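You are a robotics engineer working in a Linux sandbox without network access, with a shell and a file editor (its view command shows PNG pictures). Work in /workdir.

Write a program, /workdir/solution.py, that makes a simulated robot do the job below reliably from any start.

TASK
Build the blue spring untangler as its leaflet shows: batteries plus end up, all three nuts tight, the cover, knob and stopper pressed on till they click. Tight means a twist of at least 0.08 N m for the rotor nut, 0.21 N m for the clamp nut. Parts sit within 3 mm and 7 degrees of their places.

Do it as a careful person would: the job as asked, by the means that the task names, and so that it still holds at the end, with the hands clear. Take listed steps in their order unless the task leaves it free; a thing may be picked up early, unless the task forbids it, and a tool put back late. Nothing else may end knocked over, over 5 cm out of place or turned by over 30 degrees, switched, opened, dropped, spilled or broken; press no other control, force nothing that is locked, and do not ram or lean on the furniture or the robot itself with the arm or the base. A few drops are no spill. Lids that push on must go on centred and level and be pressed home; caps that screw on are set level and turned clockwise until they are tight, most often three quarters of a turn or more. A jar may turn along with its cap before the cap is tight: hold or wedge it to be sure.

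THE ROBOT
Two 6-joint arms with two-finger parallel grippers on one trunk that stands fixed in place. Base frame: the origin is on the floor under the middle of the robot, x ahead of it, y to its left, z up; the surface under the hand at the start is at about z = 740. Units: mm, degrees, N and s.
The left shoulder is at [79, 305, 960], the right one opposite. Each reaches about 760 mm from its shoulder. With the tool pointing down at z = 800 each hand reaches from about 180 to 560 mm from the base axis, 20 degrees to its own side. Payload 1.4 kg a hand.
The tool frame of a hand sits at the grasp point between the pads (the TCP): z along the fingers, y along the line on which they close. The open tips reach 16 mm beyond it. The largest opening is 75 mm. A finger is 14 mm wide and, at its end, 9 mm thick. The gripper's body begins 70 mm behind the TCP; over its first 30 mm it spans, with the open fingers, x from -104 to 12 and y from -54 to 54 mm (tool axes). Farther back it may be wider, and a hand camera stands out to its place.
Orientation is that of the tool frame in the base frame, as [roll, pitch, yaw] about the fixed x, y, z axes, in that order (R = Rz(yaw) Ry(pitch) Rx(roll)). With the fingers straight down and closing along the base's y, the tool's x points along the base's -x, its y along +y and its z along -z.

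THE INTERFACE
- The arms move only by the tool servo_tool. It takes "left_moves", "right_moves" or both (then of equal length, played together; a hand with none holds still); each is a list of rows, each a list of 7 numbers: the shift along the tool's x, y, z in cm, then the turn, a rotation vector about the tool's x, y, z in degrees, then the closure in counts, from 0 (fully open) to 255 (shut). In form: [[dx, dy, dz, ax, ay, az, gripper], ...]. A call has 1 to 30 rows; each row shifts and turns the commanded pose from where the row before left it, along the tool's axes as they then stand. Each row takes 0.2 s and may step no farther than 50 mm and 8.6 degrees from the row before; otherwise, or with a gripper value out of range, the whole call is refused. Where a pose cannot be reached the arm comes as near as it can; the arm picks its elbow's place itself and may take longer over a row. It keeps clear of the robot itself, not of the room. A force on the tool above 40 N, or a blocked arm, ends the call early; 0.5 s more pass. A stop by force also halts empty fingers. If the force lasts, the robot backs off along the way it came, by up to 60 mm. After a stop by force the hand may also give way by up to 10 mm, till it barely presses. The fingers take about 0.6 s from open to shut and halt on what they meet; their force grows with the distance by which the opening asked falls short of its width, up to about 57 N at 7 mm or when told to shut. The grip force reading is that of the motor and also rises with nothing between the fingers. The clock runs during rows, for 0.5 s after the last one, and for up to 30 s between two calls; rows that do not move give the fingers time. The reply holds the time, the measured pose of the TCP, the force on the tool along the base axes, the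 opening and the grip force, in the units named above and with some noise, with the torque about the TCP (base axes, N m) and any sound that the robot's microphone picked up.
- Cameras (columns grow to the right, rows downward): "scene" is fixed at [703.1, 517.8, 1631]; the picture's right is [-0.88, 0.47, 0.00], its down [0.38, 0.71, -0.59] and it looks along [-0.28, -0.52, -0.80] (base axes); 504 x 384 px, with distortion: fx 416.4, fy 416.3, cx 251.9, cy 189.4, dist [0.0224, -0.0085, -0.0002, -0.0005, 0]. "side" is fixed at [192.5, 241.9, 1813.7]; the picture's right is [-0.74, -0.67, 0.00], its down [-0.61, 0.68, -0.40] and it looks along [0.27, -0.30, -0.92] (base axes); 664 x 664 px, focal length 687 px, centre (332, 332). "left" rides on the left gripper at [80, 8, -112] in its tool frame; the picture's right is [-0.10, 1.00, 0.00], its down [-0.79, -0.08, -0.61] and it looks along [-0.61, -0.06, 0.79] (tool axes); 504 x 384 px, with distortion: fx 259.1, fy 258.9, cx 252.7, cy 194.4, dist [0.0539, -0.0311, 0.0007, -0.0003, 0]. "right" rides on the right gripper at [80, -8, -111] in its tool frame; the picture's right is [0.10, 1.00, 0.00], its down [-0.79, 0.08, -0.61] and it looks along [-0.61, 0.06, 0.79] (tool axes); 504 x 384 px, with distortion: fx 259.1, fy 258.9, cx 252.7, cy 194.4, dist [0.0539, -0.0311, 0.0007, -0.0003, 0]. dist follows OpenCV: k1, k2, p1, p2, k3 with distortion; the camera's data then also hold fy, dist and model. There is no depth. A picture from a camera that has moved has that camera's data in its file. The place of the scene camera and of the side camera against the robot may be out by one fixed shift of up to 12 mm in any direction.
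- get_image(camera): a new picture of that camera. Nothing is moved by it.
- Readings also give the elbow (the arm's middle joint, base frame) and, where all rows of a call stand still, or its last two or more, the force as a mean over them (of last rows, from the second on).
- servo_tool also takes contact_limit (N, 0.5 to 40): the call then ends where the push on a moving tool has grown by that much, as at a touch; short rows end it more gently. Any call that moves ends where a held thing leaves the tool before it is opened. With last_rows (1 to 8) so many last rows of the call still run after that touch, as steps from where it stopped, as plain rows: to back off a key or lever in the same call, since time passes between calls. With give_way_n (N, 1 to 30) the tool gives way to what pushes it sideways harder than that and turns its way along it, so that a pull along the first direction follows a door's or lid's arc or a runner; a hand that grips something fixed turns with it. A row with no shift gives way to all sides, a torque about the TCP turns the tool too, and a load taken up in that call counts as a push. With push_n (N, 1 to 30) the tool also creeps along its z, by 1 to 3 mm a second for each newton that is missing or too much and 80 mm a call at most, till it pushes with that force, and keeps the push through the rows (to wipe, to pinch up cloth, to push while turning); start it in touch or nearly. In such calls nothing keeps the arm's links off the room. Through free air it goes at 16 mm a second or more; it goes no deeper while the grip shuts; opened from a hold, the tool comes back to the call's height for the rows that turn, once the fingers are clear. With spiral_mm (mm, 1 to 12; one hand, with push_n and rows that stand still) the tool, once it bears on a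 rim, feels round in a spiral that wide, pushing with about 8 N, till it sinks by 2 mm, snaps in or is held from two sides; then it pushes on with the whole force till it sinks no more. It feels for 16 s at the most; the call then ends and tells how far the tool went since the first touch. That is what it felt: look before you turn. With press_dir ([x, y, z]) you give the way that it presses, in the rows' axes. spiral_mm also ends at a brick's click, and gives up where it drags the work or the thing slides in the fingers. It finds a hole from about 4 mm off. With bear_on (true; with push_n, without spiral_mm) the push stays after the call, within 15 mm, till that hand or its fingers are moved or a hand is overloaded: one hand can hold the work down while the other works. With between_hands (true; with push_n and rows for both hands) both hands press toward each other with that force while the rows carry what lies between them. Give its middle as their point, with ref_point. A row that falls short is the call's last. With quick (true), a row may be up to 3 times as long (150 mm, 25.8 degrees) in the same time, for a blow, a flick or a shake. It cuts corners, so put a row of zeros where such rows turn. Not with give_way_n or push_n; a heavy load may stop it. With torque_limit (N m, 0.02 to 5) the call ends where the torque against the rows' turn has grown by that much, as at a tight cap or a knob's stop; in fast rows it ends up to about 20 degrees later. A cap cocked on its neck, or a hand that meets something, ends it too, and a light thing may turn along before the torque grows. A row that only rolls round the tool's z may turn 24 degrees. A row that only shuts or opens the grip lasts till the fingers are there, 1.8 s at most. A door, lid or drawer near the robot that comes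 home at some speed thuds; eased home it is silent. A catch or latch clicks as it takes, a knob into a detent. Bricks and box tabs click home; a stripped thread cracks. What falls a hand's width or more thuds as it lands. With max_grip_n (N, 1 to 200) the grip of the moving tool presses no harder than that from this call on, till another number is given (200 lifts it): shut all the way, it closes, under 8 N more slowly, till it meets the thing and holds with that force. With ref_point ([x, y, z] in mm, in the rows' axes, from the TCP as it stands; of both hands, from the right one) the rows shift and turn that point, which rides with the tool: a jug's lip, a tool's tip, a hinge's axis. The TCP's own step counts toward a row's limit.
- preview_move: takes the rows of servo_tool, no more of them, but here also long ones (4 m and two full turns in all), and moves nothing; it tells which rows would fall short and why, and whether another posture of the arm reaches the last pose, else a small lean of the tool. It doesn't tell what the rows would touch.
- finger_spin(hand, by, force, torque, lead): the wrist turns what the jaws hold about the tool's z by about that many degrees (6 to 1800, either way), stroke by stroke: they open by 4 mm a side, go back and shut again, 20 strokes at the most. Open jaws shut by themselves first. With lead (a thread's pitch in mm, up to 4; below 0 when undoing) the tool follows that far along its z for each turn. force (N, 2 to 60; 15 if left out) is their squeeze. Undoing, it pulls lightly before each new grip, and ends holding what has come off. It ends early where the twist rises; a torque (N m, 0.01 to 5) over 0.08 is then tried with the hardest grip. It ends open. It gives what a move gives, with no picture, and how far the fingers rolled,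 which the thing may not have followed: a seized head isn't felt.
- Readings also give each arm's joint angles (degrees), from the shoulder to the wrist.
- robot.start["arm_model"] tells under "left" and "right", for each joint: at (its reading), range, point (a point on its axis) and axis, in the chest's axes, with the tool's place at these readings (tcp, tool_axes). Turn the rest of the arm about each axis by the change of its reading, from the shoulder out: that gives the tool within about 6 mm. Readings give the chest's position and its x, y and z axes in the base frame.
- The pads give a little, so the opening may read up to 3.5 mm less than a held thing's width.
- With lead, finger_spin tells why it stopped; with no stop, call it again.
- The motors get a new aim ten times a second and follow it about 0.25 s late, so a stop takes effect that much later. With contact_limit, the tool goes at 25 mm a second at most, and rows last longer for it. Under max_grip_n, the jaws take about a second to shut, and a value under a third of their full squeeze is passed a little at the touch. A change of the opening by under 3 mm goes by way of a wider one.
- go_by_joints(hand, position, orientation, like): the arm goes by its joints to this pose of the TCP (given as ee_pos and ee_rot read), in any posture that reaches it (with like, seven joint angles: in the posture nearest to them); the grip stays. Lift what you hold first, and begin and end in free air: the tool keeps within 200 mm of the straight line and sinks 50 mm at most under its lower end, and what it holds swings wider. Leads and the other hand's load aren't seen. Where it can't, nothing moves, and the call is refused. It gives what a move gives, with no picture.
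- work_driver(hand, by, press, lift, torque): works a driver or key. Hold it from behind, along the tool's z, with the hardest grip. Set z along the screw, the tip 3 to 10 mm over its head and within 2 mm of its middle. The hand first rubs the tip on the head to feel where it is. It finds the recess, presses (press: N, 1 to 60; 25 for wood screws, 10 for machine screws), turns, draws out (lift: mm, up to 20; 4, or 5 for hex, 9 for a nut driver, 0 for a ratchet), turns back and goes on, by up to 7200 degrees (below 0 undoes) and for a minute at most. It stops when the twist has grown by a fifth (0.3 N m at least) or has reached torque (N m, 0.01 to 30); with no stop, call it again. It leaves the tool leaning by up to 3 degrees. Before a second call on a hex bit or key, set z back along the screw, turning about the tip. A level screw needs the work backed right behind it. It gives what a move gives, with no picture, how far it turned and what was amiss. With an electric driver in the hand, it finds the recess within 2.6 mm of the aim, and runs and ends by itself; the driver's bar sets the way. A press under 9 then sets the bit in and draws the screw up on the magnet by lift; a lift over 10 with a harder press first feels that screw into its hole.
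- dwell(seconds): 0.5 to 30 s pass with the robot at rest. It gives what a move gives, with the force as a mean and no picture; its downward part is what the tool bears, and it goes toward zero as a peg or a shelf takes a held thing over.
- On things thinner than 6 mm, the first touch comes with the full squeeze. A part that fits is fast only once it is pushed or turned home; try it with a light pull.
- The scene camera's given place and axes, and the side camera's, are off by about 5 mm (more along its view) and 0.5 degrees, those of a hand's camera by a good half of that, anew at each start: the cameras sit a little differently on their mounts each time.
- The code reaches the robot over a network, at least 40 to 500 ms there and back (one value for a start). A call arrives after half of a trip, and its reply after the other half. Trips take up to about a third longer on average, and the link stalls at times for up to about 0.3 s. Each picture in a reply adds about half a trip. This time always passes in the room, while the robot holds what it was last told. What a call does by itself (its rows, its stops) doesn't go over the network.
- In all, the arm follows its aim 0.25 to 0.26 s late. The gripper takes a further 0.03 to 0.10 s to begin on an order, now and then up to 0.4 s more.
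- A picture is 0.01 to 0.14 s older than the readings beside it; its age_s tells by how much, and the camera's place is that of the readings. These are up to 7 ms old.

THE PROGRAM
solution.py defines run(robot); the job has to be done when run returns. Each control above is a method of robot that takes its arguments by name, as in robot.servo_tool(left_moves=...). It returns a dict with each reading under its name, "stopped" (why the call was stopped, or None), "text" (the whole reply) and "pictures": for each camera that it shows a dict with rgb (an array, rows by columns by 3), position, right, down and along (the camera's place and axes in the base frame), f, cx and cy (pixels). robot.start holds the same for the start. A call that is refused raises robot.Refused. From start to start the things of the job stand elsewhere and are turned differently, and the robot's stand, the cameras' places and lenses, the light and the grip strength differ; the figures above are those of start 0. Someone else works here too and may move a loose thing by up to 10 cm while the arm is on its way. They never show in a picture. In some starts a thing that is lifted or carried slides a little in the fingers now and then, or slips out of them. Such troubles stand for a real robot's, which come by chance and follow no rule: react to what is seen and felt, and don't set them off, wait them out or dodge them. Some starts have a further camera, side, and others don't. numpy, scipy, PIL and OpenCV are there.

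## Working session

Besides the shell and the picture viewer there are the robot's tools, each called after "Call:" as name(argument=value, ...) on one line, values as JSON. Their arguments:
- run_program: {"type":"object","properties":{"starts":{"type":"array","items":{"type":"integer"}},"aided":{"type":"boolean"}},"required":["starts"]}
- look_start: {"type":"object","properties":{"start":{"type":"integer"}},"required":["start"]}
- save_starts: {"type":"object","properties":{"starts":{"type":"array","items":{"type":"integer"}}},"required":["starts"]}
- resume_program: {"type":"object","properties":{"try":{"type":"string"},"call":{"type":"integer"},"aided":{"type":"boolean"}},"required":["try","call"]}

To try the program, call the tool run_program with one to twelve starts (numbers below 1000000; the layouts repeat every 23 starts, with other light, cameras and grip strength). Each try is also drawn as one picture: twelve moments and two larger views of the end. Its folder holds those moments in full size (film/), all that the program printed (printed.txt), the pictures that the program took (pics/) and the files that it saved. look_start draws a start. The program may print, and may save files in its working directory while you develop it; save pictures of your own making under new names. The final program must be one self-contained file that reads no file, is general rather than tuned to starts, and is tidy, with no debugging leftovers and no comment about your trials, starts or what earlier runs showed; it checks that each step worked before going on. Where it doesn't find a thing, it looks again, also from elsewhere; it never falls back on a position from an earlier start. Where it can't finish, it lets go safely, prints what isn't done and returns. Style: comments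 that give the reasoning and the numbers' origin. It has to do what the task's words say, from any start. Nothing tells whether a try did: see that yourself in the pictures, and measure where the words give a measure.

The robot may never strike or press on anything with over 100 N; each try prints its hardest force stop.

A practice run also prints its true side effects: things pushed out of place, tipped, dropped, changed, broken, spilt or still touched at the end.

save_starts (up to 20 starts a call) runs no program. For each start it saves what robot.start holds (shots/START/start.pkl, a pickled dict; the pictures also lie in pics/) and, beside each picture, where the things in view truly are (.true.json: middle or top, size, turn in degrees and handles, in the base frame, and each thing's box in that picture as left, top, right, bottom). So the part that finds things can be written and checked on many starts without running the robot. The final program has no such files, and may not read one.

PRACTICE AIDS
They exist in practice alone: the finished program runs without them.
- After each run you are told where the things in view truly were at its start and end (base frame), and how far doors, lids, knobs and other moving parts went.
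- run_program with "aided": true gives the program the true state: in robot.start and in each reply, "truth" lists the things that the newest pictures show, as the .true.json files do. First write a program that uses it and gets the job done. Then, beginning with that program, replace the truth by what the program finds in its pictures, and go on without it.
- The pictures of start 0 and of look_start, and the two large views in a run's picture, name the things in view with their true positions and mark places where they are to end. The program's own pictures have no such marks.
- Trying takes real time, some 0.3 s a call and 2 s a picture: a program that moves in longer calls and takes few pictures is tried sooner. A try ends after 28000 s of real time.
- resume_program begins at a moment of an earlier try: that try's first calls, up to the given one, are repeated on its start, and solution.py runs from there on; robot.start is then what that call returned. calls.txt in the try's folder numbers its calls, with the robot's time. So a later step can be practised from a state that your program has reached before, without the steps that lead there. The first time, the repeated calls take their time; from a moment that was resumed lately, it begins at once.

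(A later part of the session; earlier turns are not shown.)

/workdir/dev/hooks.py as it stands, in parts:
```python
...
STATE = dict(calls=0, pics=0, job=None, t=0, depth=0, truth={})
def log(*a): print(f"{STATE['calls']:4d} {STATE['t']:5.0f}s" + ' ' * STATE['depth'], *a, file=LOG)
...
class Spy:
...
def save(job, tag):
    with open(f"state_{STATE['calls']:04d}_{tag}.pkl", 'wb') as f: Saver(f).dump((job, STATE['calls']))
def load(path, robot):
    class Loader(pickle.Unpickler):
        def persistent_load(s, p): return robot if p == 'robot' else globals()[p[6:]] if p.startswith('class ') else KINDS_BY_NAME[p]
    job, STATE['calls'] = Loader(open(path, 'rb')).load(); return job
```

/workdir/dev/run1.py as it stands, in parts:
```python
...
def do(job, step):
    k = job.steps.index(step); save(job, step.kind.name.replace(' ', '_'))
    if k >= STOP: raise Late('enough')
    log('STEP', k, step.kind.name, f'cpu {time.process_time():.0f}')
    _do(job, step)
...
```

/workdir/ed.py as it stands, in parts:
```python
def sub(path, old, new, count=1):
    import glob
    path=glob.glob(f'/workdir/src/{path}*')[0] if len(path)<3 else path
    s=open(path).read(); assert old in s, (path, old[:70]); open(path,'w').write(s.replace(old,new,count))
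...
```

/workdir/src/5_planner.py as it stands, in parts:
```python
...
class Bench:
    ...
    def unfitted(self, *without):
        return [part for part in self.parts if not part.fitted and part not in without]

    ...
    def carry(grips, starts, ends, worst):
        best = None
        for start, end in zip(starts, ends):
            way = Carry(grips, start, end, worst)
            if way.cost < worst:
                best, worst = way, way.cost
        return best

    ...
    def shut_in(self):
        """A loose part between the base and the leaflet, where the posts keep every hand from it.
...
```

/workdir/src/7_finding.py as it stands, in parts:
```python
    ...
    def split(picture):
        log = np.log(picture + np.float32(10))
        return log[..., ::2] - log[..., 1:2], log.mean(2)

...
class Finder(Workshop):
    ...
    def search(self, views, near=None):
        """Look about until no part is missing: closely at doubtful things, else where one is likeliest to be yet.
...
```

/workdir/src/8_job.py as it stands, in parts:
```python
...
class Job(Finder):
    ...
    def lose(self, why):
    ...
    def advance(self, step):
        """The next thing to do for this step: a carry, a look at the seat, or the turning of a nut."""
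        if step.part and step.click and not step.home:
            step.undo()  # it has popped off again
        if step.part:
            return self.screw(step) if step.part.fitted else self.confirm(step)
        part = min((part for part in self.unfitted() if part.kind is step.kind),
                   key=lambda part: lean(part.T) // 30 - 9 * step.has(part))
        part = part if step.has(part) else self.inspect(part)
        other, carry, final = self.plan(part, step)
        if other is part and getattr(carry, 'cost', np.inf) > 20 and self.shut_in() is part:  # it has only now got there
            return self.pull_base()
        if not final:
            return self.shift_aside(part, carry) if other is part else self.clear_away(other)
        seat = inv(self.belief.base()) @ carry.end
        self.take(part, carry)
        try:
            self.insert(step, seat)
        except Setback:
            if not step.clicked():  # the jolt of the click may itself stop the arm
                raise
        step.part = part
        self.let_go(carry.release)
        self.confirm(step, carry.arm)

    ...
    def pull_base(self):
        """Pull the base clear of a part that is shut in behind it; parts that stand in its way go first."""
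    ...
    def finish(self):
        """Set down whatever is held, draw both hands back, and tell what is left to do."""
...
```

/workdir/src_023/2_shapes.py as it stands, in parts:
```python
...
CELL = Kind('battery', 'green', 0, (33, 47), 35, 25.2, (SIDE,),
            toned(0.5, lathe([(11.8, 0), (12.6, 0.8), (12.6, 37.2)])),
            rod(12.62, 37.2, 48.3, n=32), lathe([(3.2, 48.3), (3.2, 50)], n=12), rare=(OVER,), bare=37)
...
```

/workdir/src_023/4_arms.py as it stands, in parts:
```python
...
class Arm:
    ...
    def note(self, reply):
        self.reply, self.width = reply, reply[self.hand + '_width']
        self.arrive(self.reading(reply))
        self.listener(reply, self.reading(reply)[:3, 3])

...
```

```bash
cd /workdir; for r in 018_start122 018_start136 021_start146 021_start157 022_start164 022_start167 022_start183 023_start193 023_start203 024_start136; do echo "== $r"; python3 - $r <<'E'
import sys,re
L=open(f'/workdir/runs/{sys.argv[1]}/log.txt').read().split('\n')
for i,l in enumerate(L):
    if 'has slipped' in l:
        plan=[x for x in L[:i] if ' plan ' in x][-1]; k=max(n for n,x in enumerate(L[:i]) if ' grip 0 ' in x)
        print(plan[:130]); print(L[k][:80])
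        for x in L[k+1:i+1]:
            if re.search('part |text|insert|set_down|SETBACK the [a-z ]* has',x): print(x[:190])
E
done; sed -n 1,274p src/4_arms.py | grep -n "def grip" -A22; grep -n "def glide" -A16 src/4_arms.py; grep -n "def send" -A32 src/4_arms.py
```

```text
== 018_start122
 565  1599s  plan cup cup cup left cost 2 58/30>1/30 open 62/62 tcp [-3.  0. 32.] final True cpu 250
 578  1629s   grip 0 w 45.0 force 26.6
 580  1633s     l part ok  sh 0.65 pr 0.62 n 315 d 153 dx [-0.2 -0.   0.   0.1  0.4 -0.7] sd [1.9 0.7 1.5 1.  2.  1. ] -> [ 54.3 263.3  46.2] lean 0.4 yaw 56.2 | err [0.1 2.4 0.5] true tilt 
 580  1633s  insert cup 
 582  1647s      text: stopped in row 27 (left hand): the held thing left the tool; the commanded pose is now the measured one []
 584  1649s   SETBACK the cup has slipped from the fingers
== 018_start136
  47   155s  plan battery battery battery left cost 5 39/35>-50/35 open 41/35 tcp [-3.1 -2.6 53. ] final True cpu 71
  56   181s   grip 0 w 24.4 force 28.9
  57   183s     text: stopped in row 10 (left hand): the held thing left the tool; the commanded pose is now the measured one []
  59   185s   SETBACK the battery has slipped from the fingers
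 519  1387s  plan peg peg peg right cost 7 -20/40>-31/40 open 24/14 tcp [-4.7  1.7 38. ] final True cpu 240
 528  1410s   grip 0 w 7.0 force 46.0
 530  1413s     r part ok  sh 1.00 pr 0.97 n 51 d 159 dx [-0.3 -0.1  0.6 -0.1  0.3 -0. ] sd [1.9 1.  1.5 1.2 1.9 1. ] -> [  25.3 -249.8   43.5] lean 0.5 yaw 0.4 | err [-0.5 -5.   0.5] true t
 530  1413s  insert peg 
 532  1424s      text: stopped in row 19 (right hand): the held thing left the tool; the commanded pose is now the measured one []
 534  1426s   SETBACK the peg has slipped from the fingers
== 021_start146
  65   214s  plan battery battery battery left cost 5 -19/35>-20/35 open 41/35 tcp [-3.8  1.4 53. ] final True cpu 74
  73   231s   grip 0 w 24.8 force 28.2
  74   234s     text: stopped in row 9 (left hand): the held thing left the tool; the commanded pose is now the measured one []
  77   240s   SETBACK the battery has slipped from the fingers
 188   500s  plan spacer spacer spacer left cost 13 -91/40>1/40 open 30/28 tcp [ 0.  5. 19.] final True cpu 126
 198   532s   grip 0 w 22.4 force 28.4
 199   535s     text: stopped in row 12 (left hand): the held thing left the tool; the commanded pose is now the measured one []
 201   537s   SETBACK the spacer has slipped from the fingers
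== 021_start157
  84   239s  plan battery battery battery left cost 5 11/35>-21/35 open 41/35 tcp [-3.9 -0.7 53. ] final True cpu 78
  93   258s   grip 0 w 24.5 force 28.8
  95   261s     l part ok  sh 0.96 pr 0.89 n 182 d 161 dx [0.5 0.3 1.4 0.2 0.3 0.1] sd [2.4 1.1 1.5 1.  2.  1. ] -> [ 65.7 159.6  40.9] lean 1.2 yaw 1.0 | err [-0.2  0.8 -0.1] true tilt 1 ya
  95   261s  insert battery 
  96   265s      text: stopped in row 9 (left hand): the held thing left the tool; the commanded pose is now the measured one []
  98   266s   SETBACK the battery has slipped from the fingers
 680  1689s  plan plate plate plate right cost 7 -27/35>69/35 open 72/72 tcp [ 1.4  3.8 20. ] final True cpu 301
 690  1714s   grip 0 w 52.9 force 26.6
 692  1718s     r part ok  sh 0.84 pr 0.75 n 318 d 155 dx [-0.7 -1.9  0.2  0.1  0.2 -4.4] sd [0.8 1.6 1.5 1.9 1.2 4.1] -> [  50.7 -138.4   42.8] lean 1.2 yaw 80.6 | err [-2.6 -1.8  2.2] true
 692  1718s  insert plate 
 693  1724s      text: stopped in row 19 (right hand): the held thing left the tool; the commanded pose is now the measured one []
 696  1731s   SETBACK the plate has slipped from the fingers
== 022_start164
 237   761s  plan speed knob speed knob speed knob left cost 4 2/43>-27/43 open 42/42 tcp [-6.  0. 20.] final True cpu 221
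 245   782s   grip 0 w 25.0 force 31.3
 246   787s     text: stopped in row 14 (left hand): the held thing left the tool; the commanded pose is now the measured one []
 249   794s   SETBACK the speed knob has slipped from the fingers
== 022_start167
 565  1648s  plan peg peg peg left cost 4 -68/40>-89/40 open 24/24 tcp [-1.7  4.7 38. ] final True cpu 317
 578  1686s   grip 0 w 7.3 force 41.2
 580  1689s     l part ok  sh 0.81 pr 0.78 n 54 d 155 dx [ 0.  -0.3 -0.1 -0.3 -0.1 -0. ] sd [1.  1.9 1.5 1.9 1.2 1. ] -> [-145.7   44.3   45.1] lean 0.2 yaw 3.4 | err [1.4 1.1 0.1] true tilt
 580  1689s  insert peg 
 581  1696s      text: stopped in row 19 (left hand): the held thing left the tool; the commanded pose is now the measured one []
 583  1698s   SETBACK the peg has slipped from the fingers
== 022_start183
  80   261s  plan battery battery battery left cost 5 -41/35>-21/35 open 41/35 tcp [-3.1  2.6 53. ] final True cpu 115
  88   282s   grip 0 w 24.9 force 25.8
  89   284s     text: stopped in row 8 (left hand): the held thing left the tool; the commanded pose is now the measured one []
  92   290s   SETBACK the battery has slipped from the fingers
== 023_start193
  67   256s  plan battery battery battery left cost 5 3/35>-20/35 open 41/35 tcp [-4.  0. 53.] final True cpu 123
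  76   280s   grip 0 w 24.6 force 26.5
  77   285s     text: stopped in row 14 (left hand): the held thing left the tool; the commanded pose is now the measured one []
  80   292s   SETBACK the battery has slipped from the fingers
== 023_start203
  31   145s  plan battery battery battery left cost 4 -19/35>-51/35 open 41/35 tcp [-3.8  1.4 53. ] final True cpu 90
  41   175s   grip 0 w 24.9 force 29.4
  43   178s     l part ok  sh 0.96 pr 0.87 n 178 d 167 dx [ 0.6 -0.1 -0.2  0.1  0.2  0. ] sd [2.3 1.3 1.5 1.2 1.9 1. ] -> [-20.3 207.7  42. ] lean 1.1 yaw 1.8 | err [-0.8  1.1  1. ] true til
  43   178s  insert battery 
  44   183s      text: stopped in row 15 (left hand): the held thing left the tool; the commanded pose is now the measured one []
  46   185s   SETBACK the battery has slipped from the fingers
== 024_start136
  30   146s  plan battery battery battery left cost 5 -101/35>-50/35 open 41/35 tcp [ 0.7  3.9 53. ] final True cpu 87
  41   180s   grip 0 w 25.1 force 28.4
  42   182s     text: stopped in row 11 (left hand): the held thing left the tool; the commanded pose is now the measured one []
  44   184s   SETBACK the battery has slipped from the fingers
238:    def grip(self, opening, squeeze=200, then=()):
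239-        """Move the fingers while the arm stands still; then it may go on along a way."""
240-        self.opening, self.squeeze = opening, squeeze
241-        if self.aim is None:
242-            self.take_aim()
243-        self.send([backward(self.side, self.aim), *then])
244-
245-    def straining(self, q, point, direction=(0, 0, -1)):
246-        """How far the aim must lie beyond the posture q for each newton of a push at this point."""
247-        return np.degrees(direction @ jacobian(self.side, q, point)[:3] / self.STIFFNESS)
248-
249-    def bear(self, T, point, forces, radii=0.0, wiggle=0.0):
250-        """Go straight down to the tool pose T, then push down at the point with these forces, a row for each.
251-
252-        Meanwhile the aim circles at these radii, and turns to and fro about the point by wiggle degrees for
253-        each mm of them. An aim that simply lay deeper would push the part outward as well.
254-        """
255-        turn, radii = np.arange(len(forces)) * 0.75, radii * np.ones(len(forces))
256-        moves = [shift(r * math.cos(a), r * math.sin(a), 0) @ Rz(wiggle * r * math.sin(0.6 * a))
257-                 for r, a in zip(radii, turn)]
258-        circling = self.joints(shift(*point) @ moves @ shift(*-point) @ T)
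259-        way = np.vstack([self.line(T, 4), circling + np.outer(forces, self.straining(self.q, point))])
260-        if not np.isfinite(way).all():
233:    def glide(self, T, within, step=8.0, upright=0.4):
234-        """Straight to the tool pose T, shaking on the way so that friction doesn't bend the line."""
235-        way = self.line(T, step)
236-        self.settle(way[-1], within, self.shaken(way, [1.4] * (len(way) - 1)), upright=upright)
237-
238-    def grip(self, opening, squeeze=200, then=()):
239-        """Move the fingers while the arm stands still; then it may go on along a way."""
240-        self.opening, self.squeeze = opening, squeeze
241-        if self.aim is None:
242-            self.take_aim()
243-        self.send([backward(self.side, self.aim), *then])
244-
245-    def straining(self, q, point, direction=(0, 0, -1)):
246-        """How far the aim must lie beyond the posture q for each newton of a push at this point."""
247-        return np.degrees(direction @ jacobian(self.side, q, point)[:3] / self.STIFFNESS)
248-
249-    def bear(self, T, point, forces, radii=0.0, wiggle=0.0):
183:    def send(self, way, pace=1.0):
184-        """Aim at these joint angles in turn, in calls of 30 rows."""
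185-        if self.aim is None:
186-            self.take_aim()
187-        aims, closure = self.aims(way, pace), round(255 * max(1 - self.opening / 75, 0))
188-        steps = [untwist(inv(a) @ b) for a, b in zip([self.aim] + aims, aims)]
189-        rows = [np.r_[x[:3] / 10, np.degrees(x[3:])].round(5).tolist() + [closure] for x in steps]
190-        for first in range(0, len(rows), 30):
191-            self.note(self.robot.servo_tool(max_grip_n=self.squeeze, **{self.hand + '_moves': rows[first:first + 30]}))
192-            trouble = self.reply['stopped'] or 'would meet' in self.reply['text'] and 'it would meet the robot'
193-            if trouble:
194-                self.aim = None
195-                raise (Slip if 'left the tool' in trouble else Setback)(f'the {self.hand} arm was stopped: {trouble}')
196-            self.aim = aims[:first + 30][-1]
197-
198-    def shaken(self, way, strengths):
199-        """The shoulder's friction grows with its load, by about a third from a middling to a full reach."""
200-        stick = self.STICK * [1, np.clip(0.7 + way[-1][1] / 80, 0.8, 1.35), 1, 1, 1, 1]
201-        return [q + stick * strength * (-1) ** k for k, (q, strength) in enumerate(zip(way, strengths))]
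202-
203-    def miss(self, q, upright=0.4):
204-        """How far the tool is from where it would be at the reading q (mm); height counts by the factor upright."""
205-        return norm((forward(self.side, q) - forward(self.side, self.q))[:3, 3] * [1, 1, upright])
206-
207-    def settle(self, q, within, via, pace=1.0, upright=0.4):
208-        """Come to rest at the reading q, in free air.
209-
210-        Each try scatters by 0.7 mm sideways and up to 3 mm in height; the mean of what is missing, as under a
211-        part's weight, is added to the aim.
212-        """
213-        q, via = self.allowed(q), [self.allowed(x) for x in via]
214-        for attempt in range(4):
215-            self.send([x + self.sag for x in via + self.shaken([q] * 9, self.DYING)], pace)
```

```bash
cd /workdir && ls dev; for f in dev/run2.py dev/resume.py; do [ -f $f ] && cat $f; done; sed -n '76,84p' runs/023_start203/calls.txt; sed -n '76,86p' runs/023_start193/calls.txt; tail -3 runs/023_start193/calls.txt; ls runs/023_start193/*.pkl; sed -n 100,182p src/4_arms.py
```

```text
cfg.py
cfg2.py
cfg3.py
dbg.py
ex1.py
ex2.py
ex3.py
ex4.py
ex5.py
guard.py
hooks.py
kin.py
probe.py
res.py
run1.py
run2.py
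screw1.py
shape.py
vis.py
def run(robot):
    job = Job(robot); rng = np.random.default_rng(0); D = []; B = np.abs(Arm.STICK)
    for arm in job.arms: arm.send([job.parking(arm)])
    def both(ways, tag):
        rows = {}
        for arm, way in zip(job.arms, ways):
            rows[arm.hand + '_moves'] = []
            for q in way:
                T = forward(arm.side, q); x = untwist(inv(arm.aim) @ T); arm.aim = T
                rows[arm.hand + '_moves'].append(np.r_[x[:3] / 10, np.degrees(x[3:])].tolist() + [0])
        r = robot.servo_tool(**rows)
        for arm in job.arms: arm.note(r)
        D.append((tag, np.array(ways), np.array([arm.q for arm in job.arms]), r['stopped']))
    for p, q0 in enumerate(([35, 42, 56, 42, 13, 28], [35, 25, 85, 45, -20, -40], [35, 0, 122, 40, 0, 5])):
        Q = np.array([np.array(q0) * [s, 1, 1, 1, 1, 1] for s in (1, -1)], float)
        for arm, q in zip(job.arms, Q): arm.send([q])
        x = np.zeros((2, 6)); sg = np.ones((2, 6))
        for k in range(60):
            flip = (rng.random((2, 6)) < .15) | (x * sg > 3); sg = np.where(flip, -sg, sg)
            x = x + sg * rng.choice([0, .15, .3, .3, .6, 1.5], (2, 6))
            both((Q + x * B)[:, None], (p, 'step'))
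        for name, amps, per in (('a', Arm.DYING, 1), ('b', list(np.linspace(2.8, .9, 14)) + [0], 1), ('c', list(np.repeat(np.linspace(1.6, .7, 8), 2)) + [0], 2))[:3]:
            for k in range(7):
                g = Q + rng.uniform(-1, 1, (2, 6)) * B
                both(np.array([g + Arm.STICK * a * (-1) ** (i // per) for i, a in enumerate(amps)]).transpose(1, 0, 2), (p, name))
    pickle.dump(D, open('D.pkl', 'wb'))
76 260.6 s servo_tool
77 260.6 s get_image
78 261.0 s get_image
79 274.1 s servo_tool
80 274.2 s get_image
81 283.2 s servo_tool
82 283.3 s get_image
83 308.2 s go_by_joints
84 313.7 s servo_tool
76 280.4 s servo_tool
77 284.8 s servo_tool
78 285.7 s go_by_joints
79 291.0 s servo_tool
80 291.9 s go_by_joints
81 295.3 s servo_tool
82 295.5 s get_image
83 300.2 s servo_tool
84 300.4 s get_image
85 305.8 s servo_tool
86 306.0 s get_image
372 1243.9 s go_by_joints
373 1244.8 s go_by_joints
374 1249.8 s servo_tool
runs/023_start193/state_0028_battery.pkl
runs/023_start193/state_0063_battery.pkl
runs/023_start193/state_0374_end.pkl
runs/023_start193/survey.pkl
runs/023_start193/views.pkl
            return
        if self.q is not None:
            step, name = untwist(inv(forward(self.side, self.q)) @ T), (self.hand, 'play')
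            keep = math.exp(-norm(step[:3]) / 120 - math.degrees(norm(step[3:])) / 25)
            yawing = self.tool().J[:, self.belief.rows[self.hand, 'offsets']][:, 0]
            slack = yawing * math.radians(min(abs(q[0] - self.q[0]), 0.15))
            self.belief.value[name] = twist(keep * untwist(self.belief.value[name]))
            self.belief.blur(name, (1 - keep ** 2) * self.PLAY + np.outer(slack, slack), keep)
        self.q = q

    def error(self, name):
        return self.belief.value[self.hand, name]

    def tool(self, q=None):
        """Where the tool truly is, now or at the reading q."""
        offsets = self.belief[self.hand, 'offsets']
        true = (self.q if q is None else q) + offsets.T
        T = forward(self.side, true)
        J = np.kron(np.eye(2), T[:3, :3].T) @ jacobian(self.side, true, T[:3, 3])
        return Estimate(T, J @ offsets.J) @ self.belief[self.hand, 'play']

    def camera(self, q=None):
        return self.tool(q) @ self.lens @ self.belief[self.hand, 'mount']

    def joints(self, T):
        """The readings at which the tool truly has the pose (or poses) T."""
        return backward(self.side, T @ inv(self.error('play')), BENT) - self.error('offsets')

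    def strain(self, q):
        """The robot keeps the readings within the joints' ranges, but the joints' stops go by their true angles."""
        return np.maximum(strain(q), strain(q + self.error('offsets')))

    def allowed(self, q):
        """The nearest reading that leaves 3 degrees to those limits, for shaking and sag."""
        offsets = self.error('offsets')
        return np.clip(q, LOWEST + 3 - np.minimum(offsets, 0), HIGHEST - 3 - np.maximum(offsets, 0))

    def frames(self, q):
        frames = chain(self.side, q + self.error('offsets'))
        return frames[-1] @ self.error('play'), frames[2], frames[3]

    def mesh(self, q=None):
        tool, elbow, wrist = self.frames(self.q if q is None else q)
        return (fingers(self.width) + PALM).at(tool) + FOREARM_MESH.at(elbow) + WRIST_MESH.at(wrist)

    def points(self, q=None):
        tool, elbow, wrist = self.frames(self.q if q is None else q)
        jaw = shift(0, self.width / 2, 0)
        return np.vstack(list(map(move, (tool @ jaw, tool @ inv(jaw), tool, elbow, wrist), self.CLOUDS)))

    def view(self):
        reply = self.robot.get_image(camera=self.hand)
        view = View(reply['pictures'][self.hand])
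        self.listener(reply, view.T[:3, 3])
        self.arrive(view.T @ inv(self.lens))
        view.arm, view.q, view.T = self, self.q, self.camera().T
        return view

    def take_aim(self):
        """Set the aim to where the arm is. Rows count from it; it is unknown after a stop, and drifts over time."""
        q, s, T = self.q, self.side, forward(self.side, self.q)
        with contextlib.suppress(self.robot.Refused):
            self.note(self.robot.go_by_joints(
                hand=self.hand, like=[-s * q[0], q[1], 0, q[2], q[3], 90 + s * q[4], s * q[5]],
                position=T[:3, 3].tolist(),
                orientation=Rotation.from_matrix(T[:3, :3]).as_euler('xyz', degrees=True).tolist()))
        self.aim = forward(self.side, self.q) if self.reply.get('stopped') else T

    def begin(self, opening):
        """A fresh start with an empty hand, whose fingers go to this opening with the next move."""
        self.opening, self.aim, self.sag = opening, None, np.zeros(6)

    def aims(self, way, pace):
        """Tool poses along a way of joint angles, one or more for each; at pace 1, 40 mm or 8 degrees apart at most."""
        aims, last = [], backward(self.side, self.aim)
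        for q in way:
            rates = [jacobian(self.side, x, forward(self.side, x)[:3, 3]) @ (q - last) for x in (last, q)]
            far, turn = norm(np.reshape(rates, (2, 2, 3))).max(0)
            n = max(math.ceil(max(math.radians(far) / 40, turn / 8.2, np.abs(q - last).max() / 10) / pace), 1)
            aims += [forward(self.side, last + (q - last) * k / n) for k in range(1, n + 1)]
            last = q
        return aims
```

```bash
cd /workdir && cat dev/res.py; python3 - <<'E'
from ed import *
sub('8',"""        if other is part and getattr(carry, 'cost', np.inf) > 20 and self.shut_in() is part:  # it has only now got there
            return self.pull_base()
""","""        if other is part and (carry is None or carry.cost > 20) and self.shut_in() is part:
            return self.pull_base()  # it has fallen or been put there since the start
""")
E
cat > dev/res2.py <<'E'

def run(robot):
    robot = Spy(robot); t = robot.start['time_s']; STATE['limit'] = t + 700
    path = '023_start203/state_0078_battery' if t < 270 else '023_start193/state_0063_battery' if t < 400 else '023_start193/state_0374_end'
    job = load(f'/workdir/runs/{path}.pkl', robot)
    for arm in job.arms: arm.aim = None; arm.listener = job.listen
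    if 270 < t < 400:
        job.focus = [p for p in job.unfitted() if p.kind is CELL][0]; job.holder = job.arms[0]; job.lose('x')
    job.upset = True
    try:
        for arm in job.arms: arm.note(robot.dwell(seconds=0.5))
        try: job.do(job.steps[1])
        except Hopeless as e: print('Giving up:', e)
        job.finish()
    except (Exception, Late) as e:
        log(traceback.format_exc()[-900:]); print(repr(e))
    save(job, 'end')
E
./build.sh dev/hooks.py dev/cfg.py dev/run1.py dev/res2.py; sed -n 75,100p src/4_arms.py
```

```text
_send = Arm.send
def send(s, way, *a, **k):
    try: _send(s, way, *a, **k)
    finally:
        if STATE.get('loud'):
            T = forward(s.side, s.q); want = STATE['loud'](s)
            log(f"    send {len(way)} off {(T - want)[:3, 3]} w {s.width} F {s.reply[s.hand + '_wrist_force']} lag {np.round((way[-1] - s.q) * 10)}")
Arm.send = send
_strokes = Wrench.strokes
def strokes(w, n):
    def want(arm):
        P = w.postures(w.turns); return forward(arm.side, P[np.argmin(norm(P - arm.q))] - getattr(w, 'nosag', 0))
    STATE['loud'] = want
    try: return _strokes(w, n)
    finally: STATE['loud'] = None
Wrench.strokes = strokes
def run(robot):
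    robot = Spy(robot); job = load(RESUME, robot); STATE['limit'] = 1e9; STATE['start'] = 0
    for arm in job.arms: arm.note(robot.start)
    try:
        for k in STEPS: job.do(job.steps[k])
    except Exception as e: log(traceback.format_exc()[-900:]); print(repr(e))
    save(job, 'end')
    CLOUDS = (JAW, JAW * [1, -1, 1], boxes(BODY).points(18), FOREARM_MESH.points(35), WRIST_MESH.points(30))

    def __init__(self, robot, belief, hand, listener):
        self.robot, self.belief, self.listener = robot, belief, listener
        self.hand, self.side = hand, 1 if hand == 'left' else -1
        self.opening, self.squeeze, self.aim, self.sag, self.q = 75, 200, None, np.zeros(6), None
        self.note(robot.start)
        self.lens = inv(self.reading(robot.start)) @ camera_pose(robot.start['pictures'][hand])
        belief.reset((hand, 'offsets'), np.zeros(6), np.diag(np.radians([1, 1, 1, 2.5, 2.5, 2.5]) ** 2))
        belief.reset((hand, 'mount'), np.eye(4), spread(3, 0.35))
        belief.reset((hand, 'play'), np.eye(4), self.PLAY)

    def reading(self, reply):
        turn = Rotation.from_euler('xyz', reply[self.hand + '_ee_rot'], degrees=True)
        return pose(turn.as_matrix(), reply[self.hand + '_ee_pos'])

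    def note(self, reply):
        self.reply, self.width = reply, reply[self.hand + '_width']
        self.arrive(self.reading(reply))
        self.listener(reply, self.reading(reply)[:3, 3])

    def arrive(self, T):
        """What was known of the play fades over about 120 mm or 25 degrees; the shoulder's yaw has backlash besides."""
        q = backward(self.side, T)
        if np.isnan(q).any():
            return
```

Call:
resume_program(try="023_start203", call=78, aided=true)

```text
start 203: the program ran to its end; ended at 860 s after 182 calls; force stops 0; side effects: none; picture: runs/025_start203/film.png
truly, at the start (base frame, mm): battery cell middle [519.0, 159.0, 765.0], turned -132.0 degrees; beater peg middle [622.0, -231.0, 756.0], turned 27.0 degrees; battery cell middle [664.0, 259.0, 765.0], turned 117.0 degrees; beater peg middle [415.0, -345.0, 756.0], turned -44.0 degrees; spacer ring middle [386.0, 300.0, 745.0], turned 115.0 degrees; beater rotor middle [493.0, 262.0, 748.0], turned -83.0 degrees; untangler drum middle [547.0, -274.0, 770.0], turned -177.0 degrees; outlet chute middle [446.0, -413.0, 754.0], turned -150.0 degrees; spring cup middle [316.0, 206.0, 759.0], turned 76.0 degrees; drum plate middle [588.0, -181.0, 744.0], turned -6.0 degrees; feed hopper middle [671.0, -297.0, 761.0], turned 21.0 degrees; battery cover middle [601.0, 205.0, 754.0], turned -91.0 degrees; speed knob middle [580.0, 316.0, 749.0], turned 49.0 degrees; rotor nut middle [455.0, -334.0, 749.0], turned 4.0 degrees; clamp nut middle [323.0, 32.0, 748.0], turned 40.0 degrees; clamp nut middle [354.0, -57.0, 748.0], turned 157.0 degrees
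truly, at the end (base frame, mm): battery cell middle [588.0, 276.0, 753.0], turned -20.0 degrees; beater peg middle [622.0, -231.0, 756.0], turned 27.0 degrees; battery cell middle [613.0, 72.0, 775.0], turned 160.0 degrees; beater peg middle [415.0, -345.0, 756.0], turned -44.0 degrees; spacer ring middle [386.0, 300.0, 745.0], turned 115.0 degrees; beater rotor middle [493.0, 262.0, 748.0], turned -83.0 degrees; untangler drum middle [547.0, -274.0, 770.0], turned -177.0 degrees; outlet chute middle [446.0, -413.0, 754.0], turned -150.0 degrees; spring cup middle [316.0, 206.0, 759.0], turned 76.0 degrees; drum plate middle [588.0, -181.0, 744.0], turned -6.0 degrees; feed hopper middle [671.0, -297.0, 761.0], turned 21.0 degrees; battery cover middle [602.0, 205.0, 754.0], turned -90.0 degrees; speed knob middle [584.0, 335.0, 749.0], turned 33.0 degrees; rotor nut middle [455.0, -334.0, 749.0], turned 4.0 degrees; clamp nut middle [323.0, 32.0, 748.0], turned 40.0 degrees; clamp nut middle [354.0, -57.0, 748.0], turned 157.0 degrees
Setback: the battery is not where it was
The battery is in its place.
Not done: speed knob, battery cover, spacer, rotor, rotor nut, peg, peg, cup, drum, chute, plate, clamp nut, clamp nut, hopper, stopper
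```

Call:
resume_program(try="023_start193", call=81, aided=true)

```text
start 193: the program ran to its end; ended at 565 s after 82 calls; force stops 0; side effects: tangle cell1 on the floor; picture: runs/026_start193/film.png
truly, at the start (base frame, mm): battery cell middle [328.0, 108.0, 765.0], turned 101.0 degrees; beater peg middle [323.0, 211.0, 756.0], turned 89.0 degrees; battery cell middle [452.0, 330.0, 765.0], turned 87.0 degrees; beater peg middle [544.0, -48.0, 756.0], turned 158.0 degrees; spacer ring middle [379.0, 227.0, 745.0], turned 109.0 degrees; beater rotor middle [667.0, 399.0, 748.0], turned -108.0 degrees; untangler drum middle [658.0, -175.0, 770.0], turned 109.0 degrees; outlet chute middle [414.0, -179.0, 763.0], turned -86.0 degrees; spring cup middle [381.0, 329.0, 759.0], turned -114.0 degrees; drum plate middle [629.0, -278.0, 744.0], turned -174.0 degrees; feed hopper middle [548.0, -116.0, 761.0], turned -98.0 degrees; battery cover middle [552.0, 406.0, 754.0], turned -170.0 degrees; speed knob middle [533.0, 241.0, 749.0], turned -131.0 degrees; rotor nut middle [372.0, 119.0, 749.0], turned -168.0 degrees; clamp nut middle [366.0, 20.0, 748.0], turned 75.0 degrees; clamp nut middle [390.0, -232.0, 748.0], turned -7.0 degrees
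truly, at the end (base frame, mm): battery cell middle [557.0, 157.0, 775.0], turned 171.0 degrees; beater peg middle [323.0, 211.0, 756.0], turned 89.0 degrees; battery cell middle [-375.0, 348.0, 13.0], turned 107.0 degrees; beater peg middle [544.0, -48.0, 756.0], turned 158.0 degrees; spacer ring middle [379.0, 227.0, 745.0], turned 109.0 degrees; beater rotor middle [667.0, 399.0, 748.0], turned -108.0 degrees; untangler drum middle [658.0, -175.0, 770.0], turned 109.0 degrees; outlet chute middle [414.0, -179.0, 763.0], turned -86.0 degrees; spring cup middle [381.0, 329.0, 759.0], turned -114.0 degrees; drum plate middle [629.0, -278.0, 744.0], turned -174.0 degrees; feed hopper middle [548.0, -116.0, 761.0], turned -98.0 degrees; battery cover middle [552.0, 406.0, 754.0], turned -170.0 degrees; speed knob middle [533.0, 241.0, 749.0], turned -131.0 degrees; rotor nut middle [372.0, 119.0, 749.0], turned -168.0 degrees; clamp nut middle [366.0, 20.0, 748.0], turned 75.0 degrees; clamp nut middle [390.0, -232.0, 748.0], turned -7.0 degrees
Giving up: not to be found: battery
Not done: battery, speed knob, battery cover, spacer, rotor, rotor nut, peg, peg, cup, drum, chute, plate, clamp nut, clamp nut, hopper, stopper
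```

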